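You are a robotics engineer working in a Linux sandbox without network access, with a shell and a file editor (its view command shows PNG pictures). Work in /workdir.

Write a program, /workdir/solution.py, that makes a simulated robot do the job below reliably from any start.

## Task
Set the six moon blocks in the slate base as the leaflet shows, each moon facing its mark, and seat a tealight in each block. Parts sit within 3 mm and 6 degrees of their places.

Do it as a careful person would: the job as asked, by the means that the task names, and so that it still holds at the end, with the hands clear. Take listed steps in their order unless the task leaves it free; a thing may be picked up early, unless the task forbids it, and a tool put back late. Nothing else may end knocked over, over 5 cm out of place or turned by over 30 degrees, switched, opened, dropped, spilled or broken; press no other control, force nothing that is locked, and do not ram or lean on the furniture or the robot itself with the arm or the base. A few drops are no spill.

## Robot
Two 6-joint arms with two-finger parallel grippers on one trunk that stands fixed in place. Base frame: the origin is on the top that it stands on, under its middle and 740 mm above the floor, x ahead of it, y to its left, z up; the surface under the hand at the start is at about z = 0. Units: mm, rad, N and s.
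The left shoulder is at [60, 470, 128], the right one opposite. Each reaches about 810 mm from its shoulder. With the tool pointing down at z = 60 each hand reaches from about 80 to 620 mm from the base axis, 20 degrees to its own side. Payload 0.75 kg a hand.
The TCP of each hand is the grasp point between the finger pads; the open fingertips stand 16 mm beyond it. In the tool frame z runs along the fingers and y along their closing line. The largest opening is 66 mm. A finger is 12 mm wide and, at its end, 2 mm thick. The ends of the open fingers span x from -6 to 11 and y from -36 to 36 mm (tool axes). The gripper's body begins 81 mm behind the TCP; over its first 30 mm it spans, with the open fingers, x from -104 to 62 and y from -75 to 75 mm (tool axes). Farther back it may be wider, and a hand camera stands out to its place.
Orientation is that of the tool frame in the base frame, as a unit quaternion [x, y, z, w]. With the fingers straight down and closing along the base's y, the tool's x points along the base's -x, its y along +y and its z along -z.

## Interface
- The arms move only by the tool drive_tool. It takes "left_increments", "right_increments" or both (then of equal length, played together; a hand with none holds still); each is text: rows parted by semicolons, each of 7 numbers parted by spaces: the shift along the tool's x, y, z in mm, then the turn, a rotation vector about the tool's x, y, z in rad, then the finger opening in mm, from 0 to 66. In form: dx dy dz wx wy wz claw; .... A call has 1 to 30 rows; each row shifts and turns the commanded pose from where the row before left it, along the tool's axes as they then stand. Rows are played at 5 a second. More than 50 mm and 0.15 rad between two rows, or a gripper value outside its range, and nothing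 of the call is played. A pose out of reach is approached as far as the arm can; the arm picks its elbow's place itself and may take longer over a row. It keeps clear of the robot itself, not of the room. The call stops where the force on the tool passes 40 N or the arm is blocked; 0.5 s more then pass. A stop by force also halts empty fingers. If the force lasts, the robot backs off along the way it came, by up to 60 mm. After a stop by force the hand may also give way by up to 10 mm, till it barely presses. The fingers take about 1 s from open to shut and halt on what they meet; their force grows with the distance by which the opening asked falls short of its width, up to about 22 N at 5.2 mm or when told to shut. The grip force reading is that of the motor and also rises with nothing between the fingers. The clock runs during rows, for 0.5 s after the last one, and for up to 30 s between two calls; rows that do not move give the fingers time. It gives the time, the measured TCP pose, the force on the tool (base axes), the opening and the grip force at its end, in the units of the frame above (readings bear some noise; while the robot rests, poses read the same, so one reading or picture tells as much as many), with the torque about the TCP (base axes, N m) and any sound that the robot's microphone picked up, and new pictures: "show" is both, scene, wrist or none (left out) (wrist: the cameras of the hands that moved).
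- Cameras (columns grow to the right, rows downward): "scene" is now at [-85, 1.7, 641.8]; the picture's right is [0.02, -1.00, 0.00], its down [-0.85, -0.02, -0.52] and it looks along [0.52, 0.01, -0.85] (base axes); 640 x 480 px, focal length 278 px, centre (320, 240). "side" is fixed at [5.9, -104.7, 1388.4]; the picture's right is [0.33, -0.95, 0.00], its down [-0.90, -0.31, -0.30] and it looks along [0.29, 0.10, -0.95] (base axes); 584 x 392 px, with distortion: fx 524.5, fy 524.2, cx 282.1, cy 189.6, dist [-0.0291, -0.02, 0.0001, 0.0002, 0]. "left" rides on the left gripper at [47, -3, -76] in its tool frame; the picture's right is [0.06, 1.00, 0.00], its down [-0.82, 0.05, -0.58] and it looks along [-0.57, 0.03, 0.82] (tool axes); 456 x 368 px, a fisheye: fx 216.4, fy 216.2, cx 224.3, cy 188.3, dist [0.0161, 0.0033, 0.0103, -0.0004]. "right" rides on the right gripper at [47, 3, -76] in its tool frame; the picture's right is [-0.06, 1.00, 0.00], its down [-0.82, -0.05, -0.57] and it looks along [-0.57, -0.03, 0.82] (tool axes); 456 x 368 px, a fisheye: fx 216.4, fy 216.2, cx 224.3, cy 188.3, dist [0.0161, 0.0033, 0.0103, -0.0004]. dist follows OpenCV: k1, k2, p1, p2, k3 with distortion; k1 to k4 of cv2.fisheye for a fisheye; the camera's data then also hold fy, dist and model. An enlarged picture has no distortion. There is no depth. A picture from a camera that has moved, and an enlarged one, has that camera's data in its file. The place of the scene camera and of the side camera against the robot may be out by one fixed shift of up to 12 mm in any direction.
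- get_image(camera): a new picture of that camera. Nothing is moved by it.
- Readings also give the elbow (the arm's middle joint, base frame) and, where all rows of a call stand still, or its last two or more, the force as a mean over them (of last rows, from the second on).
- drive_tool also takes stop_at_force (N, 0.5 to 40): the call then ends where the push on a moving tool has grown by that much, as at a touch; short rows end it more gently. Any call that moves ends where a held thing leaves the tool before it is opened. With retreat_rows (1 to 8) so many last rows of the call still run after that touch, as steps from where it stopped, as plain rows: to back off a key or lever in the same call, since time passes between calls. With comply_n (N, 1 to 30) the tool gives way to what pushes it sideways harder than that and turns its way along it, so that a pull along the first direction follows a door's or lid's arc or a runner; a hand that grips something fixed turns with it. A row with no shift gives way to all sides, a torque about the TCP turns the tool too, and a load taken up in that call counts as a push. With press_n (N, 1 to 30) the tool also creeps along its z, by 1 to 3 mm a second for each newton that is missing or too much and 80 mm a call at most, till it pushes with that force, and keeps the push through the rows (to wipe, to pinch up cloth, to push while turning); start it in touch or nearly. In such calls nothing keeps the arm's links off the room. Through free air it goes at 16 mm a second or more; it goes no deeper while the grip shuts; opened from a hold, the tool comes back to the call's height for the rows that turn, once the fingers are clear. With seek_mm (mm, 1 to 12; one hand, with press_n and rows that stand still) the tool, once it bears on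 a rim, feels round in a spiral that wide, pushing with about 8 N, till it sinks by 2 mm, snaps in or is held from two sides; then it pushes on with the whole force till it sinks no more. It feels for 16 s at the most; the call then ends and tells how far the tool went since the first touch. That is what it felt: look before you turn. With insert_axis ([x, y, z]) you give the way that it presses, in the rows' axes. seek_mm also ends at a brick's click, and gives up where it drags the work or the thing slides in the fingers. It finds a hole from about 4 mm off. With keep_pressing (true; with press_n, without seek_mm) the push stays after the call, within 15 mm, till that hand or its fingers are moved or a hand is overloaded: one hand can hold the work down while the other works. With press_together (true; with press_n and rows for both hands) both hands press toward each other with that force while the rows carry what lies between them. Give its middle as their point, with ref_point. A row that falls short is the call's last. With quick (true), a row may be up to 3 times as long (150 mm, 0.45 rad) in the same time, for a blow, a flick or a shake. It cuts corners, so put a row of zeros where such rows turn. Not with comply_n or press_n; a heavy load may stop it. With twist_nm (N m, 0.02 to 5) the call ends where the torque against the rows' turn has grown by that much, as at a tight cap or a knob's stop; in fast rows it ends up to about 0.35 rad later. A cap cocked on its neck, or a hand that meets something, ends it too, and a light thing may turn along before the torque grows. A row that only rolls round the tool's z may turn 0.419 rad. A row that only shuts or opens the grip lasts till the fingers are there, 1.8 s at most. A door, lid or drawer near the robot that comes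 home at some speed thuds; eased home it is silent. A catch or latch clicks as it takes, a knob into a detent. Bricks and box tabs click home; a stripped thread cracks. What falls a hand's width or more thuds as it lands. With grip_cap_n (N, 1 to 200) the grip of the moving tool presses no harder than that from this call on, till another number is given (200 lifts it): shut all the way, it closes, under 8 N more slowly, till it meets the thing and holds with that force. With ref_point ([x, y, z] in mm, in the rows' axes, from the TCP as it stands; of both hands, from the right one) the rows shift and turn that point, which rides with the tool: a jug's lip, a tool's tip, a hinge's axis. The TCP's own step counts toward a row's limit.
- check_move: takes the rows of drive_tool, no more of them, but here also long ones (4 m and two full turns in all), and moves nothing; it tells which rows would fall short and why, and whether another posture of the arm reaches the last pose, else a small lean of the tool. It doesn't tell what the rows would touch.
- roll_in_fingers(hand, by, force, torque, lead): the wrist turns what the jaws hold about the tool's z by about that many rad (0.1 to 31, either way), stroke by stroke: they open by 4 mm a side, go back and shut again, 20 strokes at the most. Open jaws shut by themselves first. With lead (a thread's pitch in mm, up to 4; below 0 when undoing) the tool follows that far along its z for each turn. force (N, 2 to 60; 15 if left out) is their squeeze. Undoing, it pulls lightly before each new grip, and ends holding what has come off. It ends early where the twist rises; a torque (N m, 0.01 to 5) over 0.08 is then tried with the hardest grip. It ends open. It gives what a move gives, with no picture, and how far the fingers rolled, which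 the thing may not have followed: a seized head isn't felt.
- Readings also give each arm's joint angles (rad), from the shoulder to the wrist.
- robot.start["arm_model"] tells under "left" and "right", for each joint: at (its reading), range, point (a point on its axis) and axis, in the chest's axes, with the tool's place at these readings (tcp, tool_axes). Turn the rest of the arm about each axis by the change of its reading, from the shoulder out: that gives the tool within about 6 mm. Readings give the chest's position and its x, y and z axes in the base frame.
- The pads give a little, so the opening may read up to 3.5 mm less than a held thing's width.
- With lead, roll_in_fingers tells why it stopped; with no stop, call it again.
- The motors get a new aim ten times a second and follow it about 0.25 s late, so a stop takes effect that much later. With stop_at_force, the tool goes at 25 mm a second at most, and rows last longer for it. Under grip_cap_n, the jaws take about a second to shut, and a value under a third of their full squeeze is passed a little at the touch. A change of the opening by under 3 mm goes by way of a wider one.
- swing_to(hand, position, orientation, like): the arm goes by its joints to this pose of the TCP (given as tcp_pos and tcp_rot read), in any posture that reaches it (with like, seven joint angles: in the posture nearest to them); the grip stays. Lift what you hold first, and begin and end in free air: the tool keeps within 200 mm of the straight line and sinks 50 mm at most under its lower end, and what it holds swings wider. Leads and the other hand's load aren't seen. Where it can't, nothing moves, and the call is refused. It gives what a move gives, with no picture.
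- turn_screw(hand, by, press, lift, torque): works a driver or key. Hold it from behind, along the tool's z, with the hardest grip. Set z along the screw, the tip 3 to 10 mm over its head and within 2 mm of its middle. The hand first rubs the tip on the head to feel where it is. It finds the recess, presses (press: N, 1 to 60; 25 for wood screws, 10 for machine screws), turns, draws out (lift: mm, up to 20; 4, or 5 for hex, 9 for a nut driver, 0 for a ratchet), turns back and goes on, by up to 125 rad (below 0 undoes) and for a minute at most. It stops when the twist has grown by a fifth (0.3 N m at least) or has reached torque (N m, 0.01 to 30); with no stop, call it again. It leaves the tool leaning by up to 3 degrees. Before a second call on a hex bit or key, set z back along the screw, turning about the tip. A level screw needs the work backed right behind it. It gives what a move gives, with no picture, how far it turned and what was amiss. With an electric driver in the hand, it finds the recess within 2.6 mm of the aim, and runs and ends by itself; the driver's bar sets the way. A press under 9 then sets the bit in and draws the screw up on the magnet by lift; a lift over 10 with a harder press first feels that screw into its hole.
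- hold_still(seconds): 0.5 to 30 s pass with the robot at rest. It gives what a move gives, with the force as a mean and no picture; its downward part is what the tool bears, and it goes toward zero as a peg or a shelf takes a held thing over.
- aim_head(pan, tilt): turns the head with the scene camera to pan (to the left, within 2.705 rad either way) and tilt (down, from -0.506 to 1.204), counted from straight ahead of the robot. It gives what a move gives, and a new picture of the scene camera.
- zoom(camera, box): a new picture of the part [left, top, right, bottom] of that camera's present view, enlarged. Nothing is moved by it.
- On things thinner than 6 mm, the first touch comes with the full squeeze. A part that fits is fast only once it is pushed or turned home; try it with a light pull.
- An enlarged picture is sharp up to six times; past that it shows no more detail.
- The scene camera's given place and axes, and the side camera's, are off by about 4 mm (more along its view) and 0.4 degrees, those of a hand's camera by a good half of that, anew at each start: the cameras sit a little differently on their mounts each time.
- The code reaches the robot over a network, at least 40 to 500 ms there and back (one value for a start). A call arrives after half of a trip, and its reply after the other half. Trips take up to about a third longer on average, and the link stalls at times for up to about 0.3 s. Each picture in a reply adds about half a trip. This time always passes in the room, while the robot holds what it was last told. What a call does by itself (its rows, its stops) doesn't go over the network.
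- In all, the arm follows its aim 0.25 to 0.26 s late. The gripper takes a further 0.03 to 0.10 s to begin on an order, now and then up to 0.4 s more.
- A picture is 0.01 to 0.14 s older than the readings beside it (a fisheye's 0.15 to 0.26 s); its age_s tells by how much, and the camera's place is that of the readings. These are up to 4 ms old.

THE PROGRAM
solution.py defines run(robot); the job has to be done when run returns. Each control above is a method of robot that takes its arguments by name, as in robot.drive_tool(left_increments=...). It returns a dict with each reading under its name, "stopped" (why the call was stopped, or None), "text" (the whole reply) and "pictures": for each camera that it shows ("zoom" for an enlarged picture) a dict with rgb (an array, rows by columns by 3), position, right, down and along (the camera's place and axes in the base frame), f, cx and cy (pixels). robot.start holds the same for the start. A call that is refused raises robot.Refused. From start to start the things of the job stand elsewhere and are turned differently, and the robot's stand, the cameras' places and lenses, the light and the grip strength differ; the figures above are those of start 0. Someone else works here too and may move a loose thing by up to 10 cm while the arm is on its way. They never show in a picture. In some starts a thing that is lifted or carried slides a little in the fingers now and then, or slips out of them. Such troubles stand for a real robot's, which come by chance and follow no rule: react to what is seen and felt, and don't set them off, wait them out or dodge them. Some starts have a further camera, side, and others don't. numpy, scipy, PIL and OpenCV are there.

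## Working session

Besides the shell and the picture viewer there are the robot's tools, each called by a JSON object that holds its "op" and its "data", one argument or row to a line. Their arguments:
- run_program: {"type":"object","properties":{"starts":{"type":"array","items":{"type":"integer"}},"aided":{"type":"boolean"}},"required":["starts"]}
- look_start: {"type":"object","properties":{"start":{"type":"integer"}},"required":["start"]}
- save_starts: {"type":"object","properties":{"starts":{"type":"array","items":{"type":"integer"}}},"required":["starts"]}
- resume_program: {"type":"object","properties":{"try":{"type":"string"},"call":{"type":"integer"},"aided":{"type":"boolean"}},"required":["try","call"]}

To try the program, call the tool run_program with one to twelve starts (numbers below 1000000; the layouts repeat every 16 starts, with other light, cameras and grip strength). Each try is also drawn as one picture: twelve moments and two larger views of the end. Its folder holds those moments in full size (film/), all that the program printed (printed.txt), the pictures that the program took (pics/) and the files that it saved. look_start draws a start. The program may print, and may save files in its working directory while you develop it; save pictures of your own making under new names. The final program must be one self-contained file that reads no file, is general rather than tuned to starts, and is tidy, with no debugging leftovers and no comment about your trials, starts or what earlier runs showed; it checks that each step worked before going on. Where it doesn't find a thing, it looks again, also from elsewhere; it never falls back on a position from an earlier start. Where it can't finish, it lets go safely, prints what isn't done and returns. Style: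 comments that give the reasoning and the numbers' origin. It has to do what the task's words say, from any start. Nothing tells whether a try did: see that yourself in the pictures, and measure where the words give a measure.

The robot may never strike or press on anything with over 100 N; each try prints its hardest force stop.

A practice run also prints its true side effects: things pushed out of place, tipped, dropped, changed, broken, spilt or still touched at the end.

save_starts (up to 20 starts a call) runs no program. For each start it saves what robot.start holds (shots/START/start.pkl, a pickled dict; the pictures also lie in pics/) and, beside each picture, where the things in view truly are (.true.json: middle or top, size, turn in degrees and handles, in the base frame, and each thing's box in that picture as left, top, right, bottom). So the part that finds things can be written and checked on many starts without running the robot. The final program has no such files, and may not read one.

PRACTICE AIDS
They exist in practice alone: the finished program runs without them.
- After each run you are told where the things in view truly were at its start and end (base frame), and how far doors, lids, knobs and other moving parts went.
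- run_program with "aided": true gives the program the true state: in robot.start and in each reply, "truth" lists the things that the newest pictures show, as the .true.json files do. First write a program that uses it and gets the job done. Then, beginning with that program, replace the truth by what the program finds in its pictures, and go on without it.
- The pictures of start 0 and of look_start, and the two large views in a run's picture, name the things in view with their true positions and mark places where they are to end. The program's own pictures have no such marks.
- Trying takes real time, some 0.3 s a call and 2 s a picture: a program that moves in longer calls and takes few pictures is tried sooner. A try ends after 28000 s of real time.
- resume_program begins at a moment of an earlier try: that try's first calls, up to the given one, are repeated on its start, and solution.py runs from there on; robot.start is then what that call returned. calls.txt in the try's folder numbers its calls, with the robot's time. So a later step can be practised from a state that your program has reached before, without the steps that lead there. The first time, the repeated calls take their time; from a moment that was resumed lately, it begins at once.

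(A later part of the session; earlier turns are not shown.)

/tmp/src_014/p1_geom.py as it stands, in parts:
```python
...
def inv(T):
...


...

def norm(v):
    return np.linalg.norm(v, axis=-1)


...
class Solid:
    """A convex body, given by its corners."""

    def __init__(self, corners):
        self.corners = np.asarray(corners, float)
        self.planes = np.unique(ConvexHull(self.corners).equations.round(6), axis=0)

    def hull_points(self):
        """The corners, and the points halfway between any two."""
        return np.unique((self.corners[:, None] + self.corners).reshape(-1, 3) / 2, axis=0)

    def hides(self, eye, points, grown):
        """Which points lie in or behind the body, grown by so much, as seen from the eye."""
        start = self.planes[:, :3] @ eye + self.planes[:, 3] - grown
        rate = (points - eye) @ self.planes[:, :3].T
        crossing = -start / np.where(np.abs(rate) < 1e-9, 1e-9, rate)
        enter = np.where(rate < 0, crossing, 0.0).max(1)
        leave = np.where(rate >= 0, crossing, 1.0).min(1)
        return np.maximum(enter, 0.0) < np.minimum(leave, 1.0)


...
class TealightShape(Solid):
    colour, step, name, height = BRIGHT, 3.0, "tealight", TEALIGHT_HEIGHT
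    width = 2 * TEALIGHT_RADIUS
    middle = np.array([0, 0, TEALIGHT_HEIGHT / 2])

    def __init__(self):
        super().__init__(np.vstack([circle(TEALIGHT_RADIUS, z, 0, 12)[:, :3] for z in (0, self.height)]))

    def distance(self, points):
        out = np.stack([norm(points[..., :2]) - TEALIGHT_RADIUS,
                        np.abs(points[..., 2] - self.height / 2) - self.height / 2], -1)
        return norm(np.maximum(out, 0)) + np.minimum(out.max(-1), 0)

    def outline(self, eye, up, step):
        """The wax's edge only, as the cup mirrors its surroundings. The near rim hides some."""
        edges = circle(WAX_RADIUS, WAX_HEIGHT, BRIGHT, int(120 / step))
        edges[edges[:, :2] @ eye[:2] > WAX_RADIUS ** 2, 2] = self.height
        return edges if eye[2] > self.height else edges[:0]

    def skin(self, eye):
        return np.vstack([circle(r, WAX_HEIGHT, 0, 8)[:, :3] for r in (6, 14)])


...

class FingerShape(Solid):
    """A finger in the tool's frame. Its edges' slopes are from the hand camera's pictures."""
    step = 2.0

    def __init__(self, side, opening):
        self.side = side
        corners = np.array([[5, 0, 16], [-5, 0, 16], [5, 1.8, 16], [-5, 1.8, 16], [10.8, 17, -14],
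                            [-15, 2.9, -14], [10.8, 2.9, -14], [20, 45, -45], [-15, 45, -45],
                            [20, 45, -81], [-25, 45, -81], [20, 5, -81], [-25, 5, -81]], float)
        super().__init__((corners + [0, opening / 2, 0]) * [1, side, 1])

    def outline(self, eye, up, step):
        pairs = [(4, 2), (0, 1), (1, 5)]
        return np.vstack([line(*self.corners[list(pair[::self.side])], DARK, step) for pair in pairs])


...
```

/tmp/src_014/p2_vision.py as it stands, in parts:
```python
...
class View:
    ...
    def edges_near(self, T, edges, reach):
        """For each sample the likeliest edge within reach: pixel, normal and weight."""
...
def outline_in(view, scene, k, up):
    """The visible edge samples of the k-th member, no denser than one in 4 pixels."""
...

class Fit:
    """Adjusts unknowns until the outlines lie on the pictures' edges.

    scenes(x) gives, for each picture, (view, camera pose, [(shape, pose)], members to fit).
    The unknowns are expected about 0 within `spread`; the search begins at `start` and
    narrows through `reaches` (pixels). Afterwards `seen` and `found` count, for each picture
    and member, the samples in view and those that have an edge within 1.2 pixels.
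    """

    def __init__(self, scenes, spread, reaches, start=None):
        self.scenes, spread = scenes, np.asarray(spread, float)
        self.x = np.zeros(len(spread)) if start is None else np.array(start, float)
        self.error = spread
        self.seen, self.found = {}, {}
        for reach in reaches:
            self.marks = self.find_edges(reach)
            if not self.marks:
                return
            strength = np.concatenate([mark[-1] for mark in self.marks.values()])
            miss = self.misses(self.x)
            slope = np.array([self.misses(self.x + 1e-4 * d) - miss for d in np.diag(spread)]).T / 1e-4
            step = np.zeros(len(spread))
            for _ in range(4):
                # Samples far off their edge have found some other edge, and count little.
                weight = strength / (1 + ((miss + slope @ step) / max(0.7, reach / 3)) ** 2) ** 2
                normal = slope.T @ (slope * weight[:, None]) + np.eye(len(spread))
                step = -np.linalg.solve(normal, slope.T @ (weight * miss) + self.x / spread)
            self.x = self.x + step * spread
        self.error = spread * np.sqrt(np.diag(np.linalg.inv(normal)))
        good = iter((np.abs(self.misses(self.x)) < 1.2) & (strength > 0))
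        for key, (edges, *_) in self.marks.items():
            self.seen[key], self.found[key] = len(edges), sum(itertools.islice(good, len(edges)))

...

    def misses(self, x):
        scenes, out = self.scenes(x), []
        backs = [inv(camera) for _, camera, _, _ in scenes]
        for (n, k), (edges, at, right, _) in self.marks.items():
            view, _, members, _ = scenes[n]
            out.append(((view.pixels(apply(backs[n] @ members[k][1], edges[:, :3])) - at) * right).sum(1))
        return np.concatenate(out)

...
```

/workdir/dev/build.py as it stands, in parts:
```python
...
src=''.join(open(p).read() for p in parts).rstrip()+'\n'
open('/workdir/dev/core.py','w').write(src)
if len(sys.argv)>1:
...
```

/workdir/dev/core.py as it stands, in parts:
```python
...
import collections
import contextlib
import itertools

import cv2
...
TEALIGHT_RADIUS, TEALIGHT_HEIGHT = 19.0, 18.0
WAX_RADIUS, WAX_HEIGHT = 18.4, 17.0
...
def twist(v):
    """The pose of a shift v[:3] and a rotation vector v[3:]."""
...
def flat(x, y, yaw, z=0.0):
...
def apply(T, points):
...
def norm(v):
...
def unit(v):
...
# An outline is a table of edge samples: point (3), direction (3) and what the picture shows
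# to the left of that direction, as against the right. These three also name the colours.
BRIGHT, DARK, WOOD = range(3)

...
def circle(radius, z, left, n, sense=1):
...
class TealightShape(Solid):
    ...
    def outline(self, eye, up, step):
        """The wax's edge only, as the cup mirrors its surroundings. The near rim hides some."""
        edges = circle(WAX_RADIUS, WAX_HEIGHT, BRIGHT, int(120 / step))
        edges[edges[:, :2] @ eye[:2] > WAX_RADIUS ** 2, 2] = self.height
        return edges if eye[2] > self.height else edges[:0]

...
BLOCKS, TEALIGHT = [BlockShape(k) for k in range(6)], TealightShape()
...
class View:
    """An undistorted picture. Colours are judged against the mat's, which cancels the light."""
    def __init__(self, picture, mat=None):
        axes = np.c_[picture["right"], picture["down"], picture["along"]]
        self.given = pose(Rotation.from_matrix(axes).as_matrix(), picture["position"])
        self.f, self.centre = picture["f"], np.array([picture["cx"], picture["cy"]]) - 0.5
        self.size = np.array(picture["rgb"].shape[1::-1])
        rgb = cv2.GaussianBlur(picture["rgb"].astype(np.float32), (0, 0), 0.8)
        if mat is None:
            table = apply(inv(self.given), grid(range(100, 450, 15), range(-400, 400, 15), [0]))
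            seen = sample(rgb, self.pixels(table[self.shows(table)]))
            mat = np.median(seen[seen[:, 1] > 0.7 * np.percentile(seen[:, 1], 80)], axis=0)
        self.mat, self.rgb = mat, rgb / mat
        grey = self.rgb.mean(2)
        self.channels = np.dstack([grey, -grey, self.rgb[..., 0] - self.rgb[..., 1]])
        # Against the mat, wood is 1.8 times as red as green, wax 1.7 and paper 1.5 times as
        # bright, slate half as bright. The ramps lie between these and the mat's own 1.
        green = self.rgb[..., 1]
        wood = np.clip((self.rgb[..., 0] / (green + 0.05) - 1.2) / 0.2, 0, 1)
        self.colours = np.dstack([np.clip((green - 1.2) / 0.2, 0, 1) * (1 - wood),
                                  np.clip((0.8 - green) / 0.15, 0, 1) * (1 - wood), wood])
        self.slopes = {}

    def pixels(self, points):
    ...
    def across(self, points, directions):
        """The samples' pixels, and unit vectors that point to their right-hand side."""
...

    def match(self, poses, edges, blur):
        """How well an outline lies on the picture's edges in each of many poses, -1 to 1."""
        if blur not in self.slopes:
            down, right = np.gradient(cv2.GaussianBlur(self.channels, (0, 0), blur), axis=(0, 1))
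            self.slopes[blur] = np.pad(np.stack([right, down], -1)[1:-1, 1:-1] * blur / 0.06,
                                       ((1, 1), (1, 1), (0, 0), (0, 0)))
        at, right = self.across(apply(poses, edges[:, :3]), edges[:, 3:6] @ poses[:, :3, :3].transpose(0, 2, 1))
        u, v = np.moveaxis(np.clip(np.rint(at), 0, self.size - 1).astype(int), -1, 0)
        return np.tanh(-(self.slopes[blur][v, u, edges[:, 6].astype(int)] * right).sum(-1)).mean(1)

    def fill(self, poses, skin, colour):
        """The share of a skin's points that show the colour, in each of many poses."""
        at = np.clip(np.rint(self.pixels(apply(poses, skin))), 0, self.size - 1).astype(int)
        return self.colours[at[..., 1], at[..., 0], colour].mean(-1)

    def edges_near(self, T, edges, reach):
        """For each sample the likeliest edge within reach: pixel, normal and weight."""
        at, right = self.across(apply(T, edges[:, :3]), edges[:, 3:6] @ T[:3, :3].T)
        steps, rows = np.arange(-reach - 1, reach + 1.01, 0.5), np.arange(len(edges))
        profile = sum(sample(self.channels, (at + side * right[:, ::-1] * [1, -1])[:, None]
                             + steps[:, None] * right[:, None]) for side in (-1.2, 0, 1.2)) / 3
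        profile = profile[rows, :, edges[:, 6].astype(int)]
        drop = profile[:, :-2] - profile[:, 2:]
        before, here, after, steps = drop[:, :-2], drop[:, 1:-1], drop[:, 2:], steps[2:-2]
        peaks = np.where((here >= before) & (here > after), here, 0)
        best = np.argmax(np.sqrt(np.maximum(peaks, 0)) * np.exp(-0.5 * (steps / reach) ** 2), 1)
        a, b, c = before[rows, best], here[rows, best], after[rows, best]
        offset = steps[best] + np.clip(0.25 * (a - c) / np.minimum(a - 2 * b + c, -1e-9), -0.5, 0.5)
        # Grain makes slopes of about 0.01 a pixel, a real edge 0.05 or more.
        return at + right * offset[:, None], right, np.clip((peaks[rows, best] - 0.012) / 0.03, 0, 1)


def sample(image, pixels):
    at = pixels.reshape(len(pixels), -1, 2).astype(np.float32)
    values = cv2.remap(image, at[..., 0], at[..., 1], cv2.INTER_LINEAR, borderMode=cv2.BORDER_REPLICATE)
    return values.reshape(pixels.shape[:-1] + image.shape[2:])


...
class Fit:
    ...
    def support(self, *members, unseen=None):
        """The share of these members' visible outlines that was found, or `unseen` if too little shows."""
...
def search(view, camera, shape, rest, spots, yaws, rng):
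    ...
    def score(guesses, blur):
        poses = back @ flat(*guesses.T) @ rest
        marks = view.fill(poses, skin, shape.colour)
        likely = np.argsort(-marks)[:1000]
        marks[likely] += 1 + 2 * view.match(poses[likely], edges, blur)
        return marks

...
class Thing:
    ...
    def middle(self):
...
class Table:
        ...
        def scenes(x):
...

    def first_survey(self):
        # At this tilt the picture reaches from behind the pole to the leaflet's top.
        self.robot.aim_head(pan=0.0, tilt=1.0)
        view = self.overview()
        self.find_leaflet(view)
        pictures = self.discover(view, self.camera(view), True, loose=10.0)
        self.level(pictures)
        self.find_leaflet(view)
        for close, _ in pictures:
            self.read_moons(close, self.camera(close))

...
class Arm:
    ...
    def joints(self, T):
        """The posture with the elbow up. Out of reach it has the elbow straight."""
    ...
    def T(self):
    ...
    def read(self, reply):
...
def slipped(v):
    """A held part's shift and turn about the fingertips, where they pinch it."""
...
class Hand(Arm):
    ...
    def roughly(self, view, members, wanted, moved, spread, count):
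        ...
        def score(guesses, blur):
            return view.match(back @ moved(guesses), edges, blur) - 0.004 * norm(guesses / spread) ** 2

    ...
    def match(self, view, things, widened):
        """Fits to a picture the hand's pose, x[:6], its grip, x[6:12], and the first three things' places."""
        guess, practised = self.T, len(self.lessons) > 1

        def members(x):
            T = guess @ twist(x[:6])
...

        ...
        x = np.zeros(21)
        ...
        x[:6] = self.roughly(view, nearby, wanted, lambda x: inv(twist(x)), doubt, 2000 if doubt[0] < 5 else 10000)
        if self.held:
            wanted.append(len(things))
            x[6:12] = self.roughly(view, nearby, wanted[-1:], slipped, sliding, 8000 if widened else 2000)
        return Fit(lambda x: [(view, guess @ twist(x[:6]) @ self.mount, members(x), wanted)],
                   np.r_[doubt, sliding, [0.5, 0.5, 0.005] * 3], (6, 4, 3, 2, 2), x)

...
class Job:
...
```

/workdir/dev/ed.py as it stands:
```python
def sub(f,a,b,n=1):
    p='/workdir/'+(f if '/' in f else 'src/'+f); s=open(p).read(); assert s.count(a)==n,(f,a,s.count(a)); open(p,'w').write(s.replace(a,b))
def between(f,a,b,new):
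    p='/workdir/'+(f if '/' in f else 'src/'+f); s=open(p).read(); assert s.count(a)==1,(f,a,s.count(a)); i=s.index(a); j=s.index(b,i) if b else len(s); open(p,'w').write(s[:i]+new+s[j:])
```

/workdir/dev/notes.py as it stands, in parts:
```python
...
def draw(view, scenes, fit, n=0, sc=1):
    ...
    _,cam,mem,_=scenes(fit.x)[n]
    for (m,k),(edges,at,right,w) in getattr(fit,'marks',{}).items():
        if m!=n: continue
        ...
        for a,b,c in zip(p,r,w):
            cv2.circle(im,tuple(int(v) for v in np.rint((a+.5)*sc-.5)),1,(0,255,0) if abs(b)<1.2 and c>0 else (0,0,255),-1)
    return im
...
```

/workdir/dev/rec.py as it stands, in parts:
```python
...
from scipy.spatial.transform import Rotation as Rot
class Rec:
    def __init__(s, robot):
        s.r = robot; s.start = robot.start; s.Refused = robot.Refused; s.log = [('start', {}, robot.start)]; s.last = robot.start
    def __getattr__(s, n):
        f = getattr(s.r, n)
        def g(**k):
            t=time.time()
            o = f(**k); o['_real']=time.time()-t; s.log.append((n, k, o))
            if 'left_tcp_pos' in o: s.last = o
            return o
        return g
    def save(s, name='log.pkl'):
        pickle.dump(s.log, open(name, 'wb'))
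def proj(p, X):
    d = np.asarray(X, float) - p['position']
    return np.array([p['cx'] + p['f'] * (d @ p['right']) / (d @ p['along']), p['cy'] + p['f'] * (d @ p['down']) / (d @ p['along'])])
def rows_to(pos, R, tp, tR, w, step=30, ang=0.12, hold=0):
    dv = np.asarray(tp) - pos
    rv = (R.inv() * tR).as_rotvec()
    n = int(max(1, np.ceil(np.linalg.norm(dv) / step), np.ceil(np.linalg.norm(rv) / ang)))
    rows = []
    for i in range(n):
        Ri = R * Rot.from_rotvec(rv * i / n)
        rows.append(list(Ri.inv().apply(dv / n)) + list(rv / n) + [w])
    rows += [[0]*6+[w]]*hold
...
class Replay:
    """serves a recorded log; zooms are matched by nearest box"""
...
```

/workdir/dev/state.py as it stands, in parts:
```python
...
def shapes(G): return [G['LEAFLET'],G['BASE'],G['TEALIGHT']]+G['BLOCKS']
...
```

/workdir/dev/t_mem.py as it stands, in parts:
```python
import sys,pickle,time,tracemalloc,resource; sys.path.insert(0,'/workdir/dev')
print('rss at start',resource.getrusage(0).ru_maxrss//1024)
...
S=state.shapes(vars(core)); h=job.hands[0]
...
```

View /tmp/m.png

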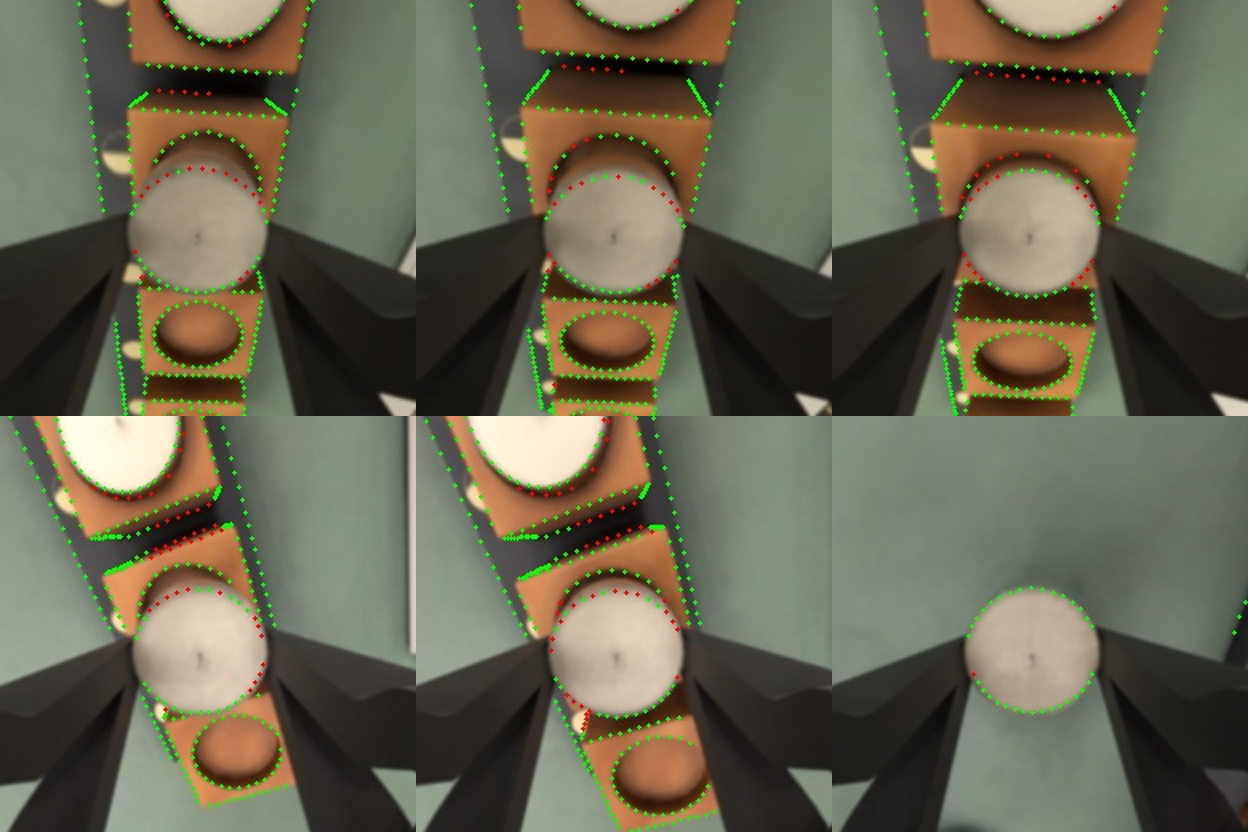

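```bash
cd /workdir; export OMP_NUM_THREADS=1; cat > /tmp/e.py <<'EOF'
import sys; sys.path.insert(0,'/workdir/dev')
from ed import *
sub('p0_head.py','import contextlib\n','import contextlib\nimport functools\n')
sub('p1_geom.py','''# to the left of that direction, as against the right. These three also name the colours.
BRIGHT, DARK, WOOD = range(3)''','''# to the left of that direction, as against the right. The first three also name the colours.
BRIGHT, DARK, WOOD, PALE = range(4)''')
sub('p1_geom.py','circle(WAX_RADIUS, WAX_HEIGHT, BRIGHT,','circle(WAX_RADIUS, WAX_HEIGHT, PALE,')
sub('p2_vision.py','''        self.channels = np.dstack([grey, -grey, self.rgb[..., 0] - self.rgb[..., 1]])
''','''        # Wax in the hand's shadow is no brighter than lit wood, but it has twice as much blue.
        self.channels = np.dstack([grey, -grey, self.rgb[..., 0] - self.rgb[..., 1], self.rgb[..., 2]])
''')
sub('p2_vision.py','''        self.slopes = {}
''','')
between('p2_vision.py','    def match(self, poses, edges, blur):','    def edges_near',r'''    def match(self, poses, edges, blur):
        """How well an outline lies on the picture's edges in each of many poses, -1 to 1."""
        at, right = self.across(apply(poses, edges[:, :3]), edges[:, 3:6] @ poses[:, :3, :3].transpose(0, 2, 1))
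        u, v = np.moveaxis(np.clip(np.rint(at), 0, self.size - 1).astype(int), -1, 0)
        down, along = (slope[v, u, edges[:, 6].astype(int)] for slope in slopes(self, blur))
        return np.tanh(-(along * right[..., 0] + down * right[..., 1]) * blur / 0.06).mean(1)

    def fill(self, poses, skin, colour):
        """The share of a skin's points that show the colour, in each of many poses."""
        at = np.clip(np.rint(self.pixels(apply(poses, skin))), 0, self.size - 1).astype(int)
        return self.colours[at[..., 1], at[..., 0], colour].mean(-1)

''')
sub('p2_vision.py','''def sample(image, pixels):''','''@functools.lru_cache(maxsize=6)
def slopes(view, blur):
    """The blurred channels' slopes downward and to the right; at the picture's border they are 0."""
    channels = cv2.GaussianBlur(view.channels, (0, 0), blur)
    both = [cv2.Sobel(channels, -1, dx, 1 - dx, ksize=1, scale=0.5) for dx in (0, 1)]
    for slope in both:
        slope[[0, -1]] = slope[:, [0, -1]] = 0
    return both


def in_batches(function, guesses, *rest):
    """Scores a few hundred guesses at a time, which keeps the arrays small."""
    return np.concatenate([function(batch, *rest) for batch in np.array_split(guesses, 1 + len(guesses) // 200)])


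def sample(image, pixels):''')
sub('p2_vision.py','''        poses = back @ flat(*guesses.T) @ rest
        marks = view.fill(poses, skin, shape.colour)
        likely = np.argsort(-marks)[:1000]
        marks[likely] += 1 + 2 * view.match(poses[likely], edges, blur)
''','''        poses = back @ flat(*guesses.T) @ rest
        marks = in_batches(view.fill, poses, skin, shape.colour)
        likely = np.argsort(-marks)[:1000]
        marks[likely] += 1 + 2 * in_batches(view.match, poses[likely], edges, blur)
''')
sub('p5_hand.py','return view.match(back @ moved(guesses), edges, blur) - 0.004','return in_batches(view.match, back @ moved(guesses), edges, blur) - 0.004')
# dev recorder streams to disk
between('dev/rec.py','class Rec:','def proj(',r'''class Rec:
    def __init__(s, robot):
        s.r = robot; s.start = robot.start; s.Refused = robot.Refused; s.last = robot.start; s.log=[]; s.f=open('log.pkl','wb'); s.add(('start', {}, robot.start))
    def add(s,e):
        pickle.dump(e,s.f); s.f.flush(); s.log.append((e[0],e[1],{k:v for k,v in e[2].items() if k=='truth'}))
    def __getattr__(s, n):
        f = getattr(s.r, n)
        def g(**k):
            t=time.time()
            o = f(**k); o['_real']=time.time()-t; s.add((n, k, o))
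            if 'left_tcp_pos' in o: s.last = o
            return o
        return g
    def save(s): pass
def load(run,most=10**9):
    f=open('/workdir/runs/%s/log.pkl'%run,'rb'); out=[]
    try:
        while len(out)<most:
            e=pickle.load(f)
            if isinstance(e,list): return e[:most]
            out.append(e)
    except EOFError: pass
    return out
''')
import re
for f in ('t_moon','t_survey','t_mem','show','slides'):
    p='/workdir/dev/%s.py'%f; s=open(p).read()
    s=re.sub(r"pickle\.load\(open\((f'/workdir/runs/\{(\w+)\}/log.pkl'|'/workdir/runs/%s/log.pkl'%([\w.\[\]]+)),'rb'\)\)",lambda m:"__import__('rec').load(%s)"%(m[2] or m[3]),s); open(p,'w').write(s); print(f,'log.pkl' in s)
EOF
python3 /tmp/e.py; python3 dev/build.py; python3 dev/t_mem.py 015_start10 | tail -8
cat > dev/t_look.py <<'EOF'
"""offline: repeats the recorded looks in which a tealight is held"""
import sys,pickle; sys.path.insert(0,'/workdir/dev')
import core; from core import *
from rec import *
import state; S=state.shapes(vars(core)); core.note=lambda *a:None
mix=sys.argv[1]; out=[]
for run in sys.argv[2:]:
    log=load(run); Ls=pickle.load(open(f'/workdir/runs/{run}/looks.pkl','rb')); job=Job(Replay(log)); last=None; grip=None
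    for l in Ls:
        if l['held']!=2: grip=None; continue
        if l['call']==last: continue
        last=l['call']; h=job.hands[l['hand']=='right']; h.motors=h.joints(l['guess']); h.mount=l['mount']; h.width=l['width']; first=grip is None
        h.grip=l['grip'] if first else grip; h.held=Thing(TEALIGHT,np.eye(4)); h.lessons=[(h.motors,np.zeros(6))]*2
        o=log[l['call']][2]; view=View(o['pictures']['zoom'],l['mat']); th=[Thing(S[k],T) for k,T in l['things']]
        if mix!='-': view.channels[...,3]=view.rgb@np.array(eval(mix),np.float32)
        f=h.match(view,th,False); grip=slipped(f.x[6:12])@h.grip; T=l['guess']@twist(f.x[:6])@grip
        c=min((np.array(x['centre']) for x in o['truth'] if 'tealight' in x['name']),key=lambda c:norm(c-T[:3,3]))
        b=min((x for x in o['truth'] if 'block' in x['name']),key=lambda x:norm(np.array(x['centre'])[:2]-th[0].middle[:2]))
        out.append([f.support(len(th),unseen=0),*(apply(T,TEALIGHT.middle)-th[0].middle-(c-b['centre'])),f.x[8]*(not first),th[0].shape in BLOCKS])
out=np.array(out); out=out[out[:,-1]>0]; np.set_printoptions(precision=2,suppress=True)
print(mix,len(out),'support',np.percentile(out[:,0],[0,5,20,50]),'err mean',out[:,1:4].mean(0),'sd',out[:,1:4].std(0),'max',np.abs(out[:,1:4]).max(0),'flip',np.percentile(np.abs(out[:,4]),[50,90,100]))
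EOF
R="015_start10 015_start11 015_start13 014_start3 014_start6"; (python3 dev/t_look.py "[.33,.33,.33]" $R & python3 dev/t_look.py "[0,0,1]" $R; wait)
```

```text
t_moon False
t_survey False
t_mem False
show False
slides False
1659 lines
first_survey kept 83 peak 253 MB, 20.3s
match kept -28 peak 12 MB, 1.9s
match wide kept 0 peak 6 MB, 1.9s
match kept -3 peak 12 MB, 1.6s
match wide kept 0 peak 6 MB, 2.1s
route kept 0 peak 7 MB, 0.1s
plan kept 0 peak 4 MB, 0.1s
walled kept 0 peak 4 MB, 0.9s
[0,0,1] 107 support [0.38 0.51 0.71 0.82] err mean [-0.04  0.11  0.76] sd [0.59 0.67 1.3 ] max [1.42 2.4  4.71] flip [0.06 2.09 2.44]
[.33,.33,.33] 107 support [0.47 0.59 0.72 0.83] err mean [-0.01  0.12  0.61] sd [0.61 0.67 1.24] max [1.52 2.4  4.64] flip [0.06 1.96 2.46]
```

```bash
cd /workdir; python3 - <<'EOF'
import sys,pickle; sys.path.insert(0,'dev')
from core import *
from rec import load
ims=[]
for run,ns in (('015_start10',(52,65,67)),('014_start3',None),('015_start11',None),('015_start13',None)):
    log=load(run); Ls=pickle.load(open(f'runs/{run}/looks.pkl','rb')); L=[l for l in Ls if l['held']==2]
    L=[l for l in L if l['n'] in ns] if ns else L[1::5][:3]
    for l in L:
        im=log[l['call']][2]['pictures']['zoom']['rgb'][195:315,168:288,::-1]
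        ims.append(cv2.resize(im,None,fx=2.6,fy=2.6,interpolation=cv2.INTER_CUBIC))
cv2.imwrite('/tmp/m.png',np.vstack([np.hstack(ims[i:i+4]) for i in (0,4,8)]))
EOF
```

```text
(no output)
```

View /tmp/m.png

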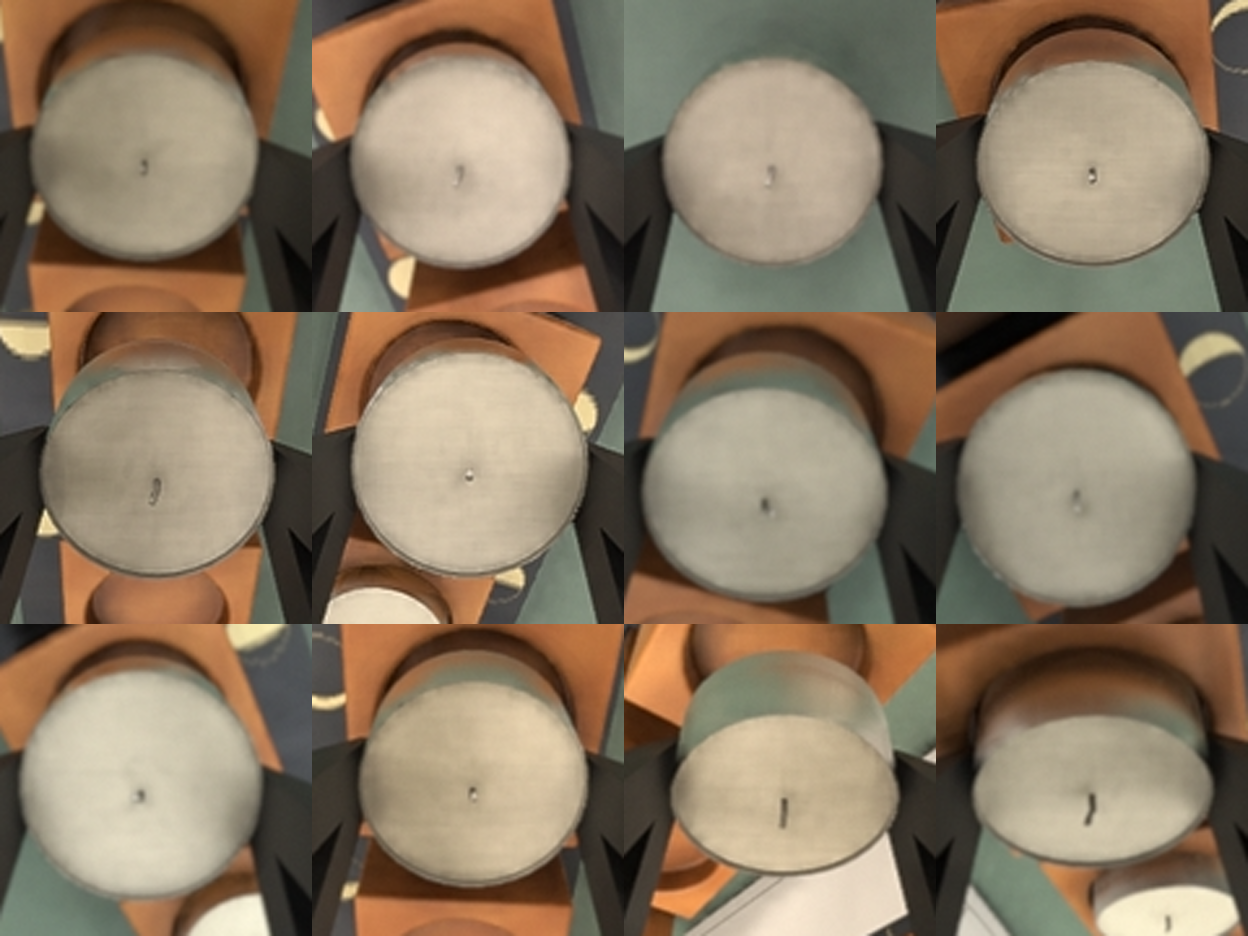

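```bash
cd /workdir; export OMP_NUM_THREADS=1; cat > /tmp/e.py <<'EOF'
import sys; sys.path.insert(0,'/workdir/dev')
from ed import *
sub('p1_geom.py','''    """A convex body, given by its corners."""
''','''    """A convex body, given by its corners."""
    vagueness = 0.0                         # by how many mm the edges in a picture may differ from its outline
''')
sub('p1_geom.py','''    width = 2 * TEALIGHT_RADIUS
''','''    width, vagueness = 2 * TEALIGHT_RADIUS, 0.9         # the cup's rim is easily taken for the wax's edge
''')
between('p2_vision.py','            strength = np.concatenate([mark[-1]','    def misses',r'''            strength, slack = (np.concatenate([mark[k] for mark in self.marks.values()]) for k in (3, 4))
            miss = self.misses(self.x)
            slope = np.array([self.misses(self.x + 1e-4 * d) - miss for d in np.diag(spread)]).T / 1e-4
            step = np.zeros(len(spread))
            for _ in range(4):
                # Samples far off their edge have found some other edge, and count little.
                weight = strength / (1 + ((miss + slope @ step) / np.maximum(slack, max(0.7, reach / 3))) ** 2) ** 2
                normal = slope.T @ (slope * weight[:, None]) + np.eye(len(spread))
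                step = -np.linalg.solve(normal, slope.T @ (weight * miss) + self.x / spread)
            self.x = self.x + step * spread
        good = iter((np.abs(self.misses(self.x)) < np.maximum(slack, 1.2)) & (strength > 0))
        for key, (edges, *_) in self.marks.items():
            self.seen[key], self.found[key] = len(edges), sum(itertools.islice(good, len(edges)))

    def find_edges(self, reach):
        marks = {}
        for n, (view, camera, members, wanted) in enumerate(self.scenes(self.x)):
            back = inv(camera)
            scene = [(shape, back @ T) for shape, T in members]
            for k in wanted:
                (shape, T), edges = scene[k], outline_in(view, scene, k, camera[2, :3])
                slack = shape.vagueness * view.f / norm(T[:3, 3])
                if len(edges):
                    found = view.edges_near(T, edges, max(reach, round(slack + 0.5)))
                    marks[n, k] = (edges, *found, np.full(len(edges), slack))
        return marks

''')
sub('p2_vision.py','        self.error = spread\n','')
sub('p2_vision.py','for (n, k), (edges, at, right, _) in self.marks.items():','for (n, k), (edges, at, right, *_) in self.marks.items():')
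sub('p2_vision.py','the samples in view and those that have an edge within 1.2 pixels.','the samples in view and those that have an edge within 1.2 pixels, or\n    within the shape\'s vagueness.')
sub('dev/notes.py','(edges,at,right,w) in','(edges,at,right,w,sl) in')
sub('dev/notes.py','abs(b)<1.2 and','abs(b)<max(1.2,sl[0]) and')
EOF
python3 /tmp/e.py; python3 dev/build.py; R="015_start10 015_start11 015_start13 014_start3 014_start6"; (python3 dev/t_look.py "[.33,.33,.33]" $R & python3 dev/t_look.py "[0,0,1]" $R; wait)
```

```text
1661 lines
[.33,.33,.33] 107 support [0.71 0.77 0.88 0.92] err mean [-0.01  0.11  0.75] sd [0.6  0.64 1.18] max [1.41 2.21 4.54] flip [0.08 1.88 2.33]
[0,0,1] 107 support [0.63 0.77 0.85 0.91] err mean [-0.02  0.12  0.93] sd [0.6  0.65 1.28] max [1.38 2.23 4.6 ] flip [0.12 1.88 2.51]
```

```bash
cd /workdir; export OMP_NUM_THREADS=1; cat > /tmp/v.py <<'EOF'
import sys; sys.path.insert(0,'/workdir/dev')
import core
var=sys.argv.pop(1); src=open('/workdir/dev/core.py').read()
a="        best = np.argmax(np.sqrt(np.maximum(peaks, 0)) * np.exp(-0.5 * (steps / reach) ** 2), 1)\n"
assert a in src
if var=='inner':
    src=src.replace(a,"""        pale = (edges[:, 6] == PALE)[:, None]
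        best = np.argmax(np.where(pale, np.clip(peaks, 0, 0.035) * (1 - steps / reach / 4), np.sqrt(np.maximum(peaks, 0)) * np.exp(-0.5 * (steps / reach) ** 2)), 1)
""")
if var=='near':
    src=src.replace("        return edges if eye[2] > self.height else edges[:0]","        if norm(eye) < 130: edges = edges[edges[:, :2] @ unit(eye[:2]) > -9]\n        return edges if eye[2] > self.height else edges[:0]")
if var=='mid':
    src=src.replace("        edges[edges[:, :2] @ eye[:2] > WAX_RADIUS ** 2, 2] = self.height\n","        edges[:, 2] = np.where(edges[:, :2] @ eye[:2] > WAX_RADIUS ** 2, 18, 17.6); edges[:, :2] *= 18.7 / 18.4\n")
if var=='norough':
    src=src.replace("        if self.held:\n            wanted.append(len(things))\n","        if self.held:\n            wanted.append(len(things))\n        if self.held and widened:\n")
exec(src,vars(core)); print(var,end=' ')
exec(open('/workdir/dev/t_look.py').read())
EOF
R="015_start10 015_start11 015_start13 014_start3 014_start6"; for v in "inner near" "mid norough"; do for w in $v; do python3 /tmp/v.py $w "[.33,.33,.33]" $R & done; wait; done
```

```text
near [.33,.33,.33] 107 support [0.65 0.78 0.85 0.91] err mean [0.01 0.14 0.97] sd [0.62 0.7  1.75] max [1.77 2.36 6.45] flip [0.08 0.62 3.13]
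inner [.33,.33,.33] 107 support [0.71 0.76 0.85 0.91] err mean [-0.01  0.09  0.54] sd [0.59 0.67 0.9 ] max [1.41 2.51 3.32] flip [0.05 0.46 1.52]
norough [.33,.33,.33] 107 support [0.56 0.73 0.86 0.91] err mean [-0.02  0.12  0.86] sd [0.59 0.67 1.27] max [1.4  2.49 5.69] flip [0.06 1.65 2.72]
mid [.33,.33,.33] 107 support [0.59 0.74 0.81 0.91] err mean [ 0.07  0.18 -0.31] sd [0.68 0.75 1.27] max [2.28 2.32 3.43] flip [0.12 2.17 2.41]
```

```bash
cd /workdir; export OMP_NUM_THREADS=1; R="015_start10 015_start11 015_start13 014_start3 014_start6"; python3 /tmp/v.py inner "[0,0,1]" $R & python3 /tmp/v.py inner "[0.15,0.25,0.6]" $R; wait
```

```text
inner [0,0,1] 107 support [0.61 0.74 0.83 0.91] err mean [-0.04  0.11  0.65] sd [0.58 0.7  1.04] max [1.37 2.62 3.41] flip [0.09 0.68 1.67]
inner [0.15,0.25,0.6] 107 support [0.65 0.75 0.85 0.91] err mean [-0.03  0.1   0.57] sd [0.59 0.69 0.96] max [1.41 2.55 3.38] flip [0.07 0.56 1.39]
```

```bash
cd /workdir; export OMP_NUM_THREADS=1; cat > /tmp/e.py <<'EOF'
import sys; sys.path.insert(0,'/workdir/dev')
from ed import *
sub('p1_geom.py','class FingerShape(Solid):','@functools.lru_cache(maxsize=8)\nclass FingerShape(Solid):')
sub('p2_vision.py','''        at, right = self.across(apply(poses, edges[:, :3]), edges[:, 3:6] @ poses[:, :3, :3].transpose(0, 2, 1))
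''','''        poses, edges = poses.astype(np.float32), edges.astype(np.float32)
        at, right = self.across(*(edges[:, k:k + 3] @ poses[:, :3, :3].transpose(0, 2, 1) + offset
                                  for k, offset in ((0, poses[:, None, :3, 3]), (3, 0))))
''') if 0 else None
sub('p1_geom.py','''def norm(v):
    return np.linalg.norm(v, axis=-1)''','''def norm(v):
    return np.sqrt(np.einsum("...i,...i", v, v))''')
EOF
python3 /tmp/e.py; python3 dev/build.py; python3 /tmp/p.py | sed -n 2p | cut -c1-200;  python3 dev/t_survey.py 015_start10 015_start11 015_start13 014_start2 014_start4; python3 dev/sim.py 4; python3 dev/build.py dev/x_full.py; rm -rf runs/015_start{0,2,4,5,9,12,23,14,15}
```

```text
1664 lines
rss after import 91
015_start10 [] 13s missing [] shift [-10.   -0.7   0. ] corr 8.9 leaf [array([-10.4,   3.4,  -1.9])] worst 1.9 yaw 0.6 moons 3
015_start11 [] 9s missing [] shift [ 6.6 -6.1  0. ] corr 14.5 leaf [array([-9.3, -3.4, -1.9])] worst 1.4 yaw 0.8 moons 2
015_start13 [] 11s missing [] shift [ 1.6 -0.2  0. ] corr 14.6 leaf [array([-9. ,  1.9, -1.9])] worst 3.2 yaw 1.1 moons 2
014_start2 [] 14s missing [] shift [-4.6 -2.   0. ] corr 9.5 leaf [array([-9. , -5.4, -1.9])] worst 2.4 yaw 0.5 moons 3
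014_start4 [] 13s missing [] shift [-0.2 -4.7  0. ] corr 11.0 leaf [array([-10. ,   7.3,  -1.9])] worst 3.6 yaw 0.8 moons 2
4 OK moves 13 room-making 0 peeks 5 room 0.5 rows 1613 22s []
1664 lines
```

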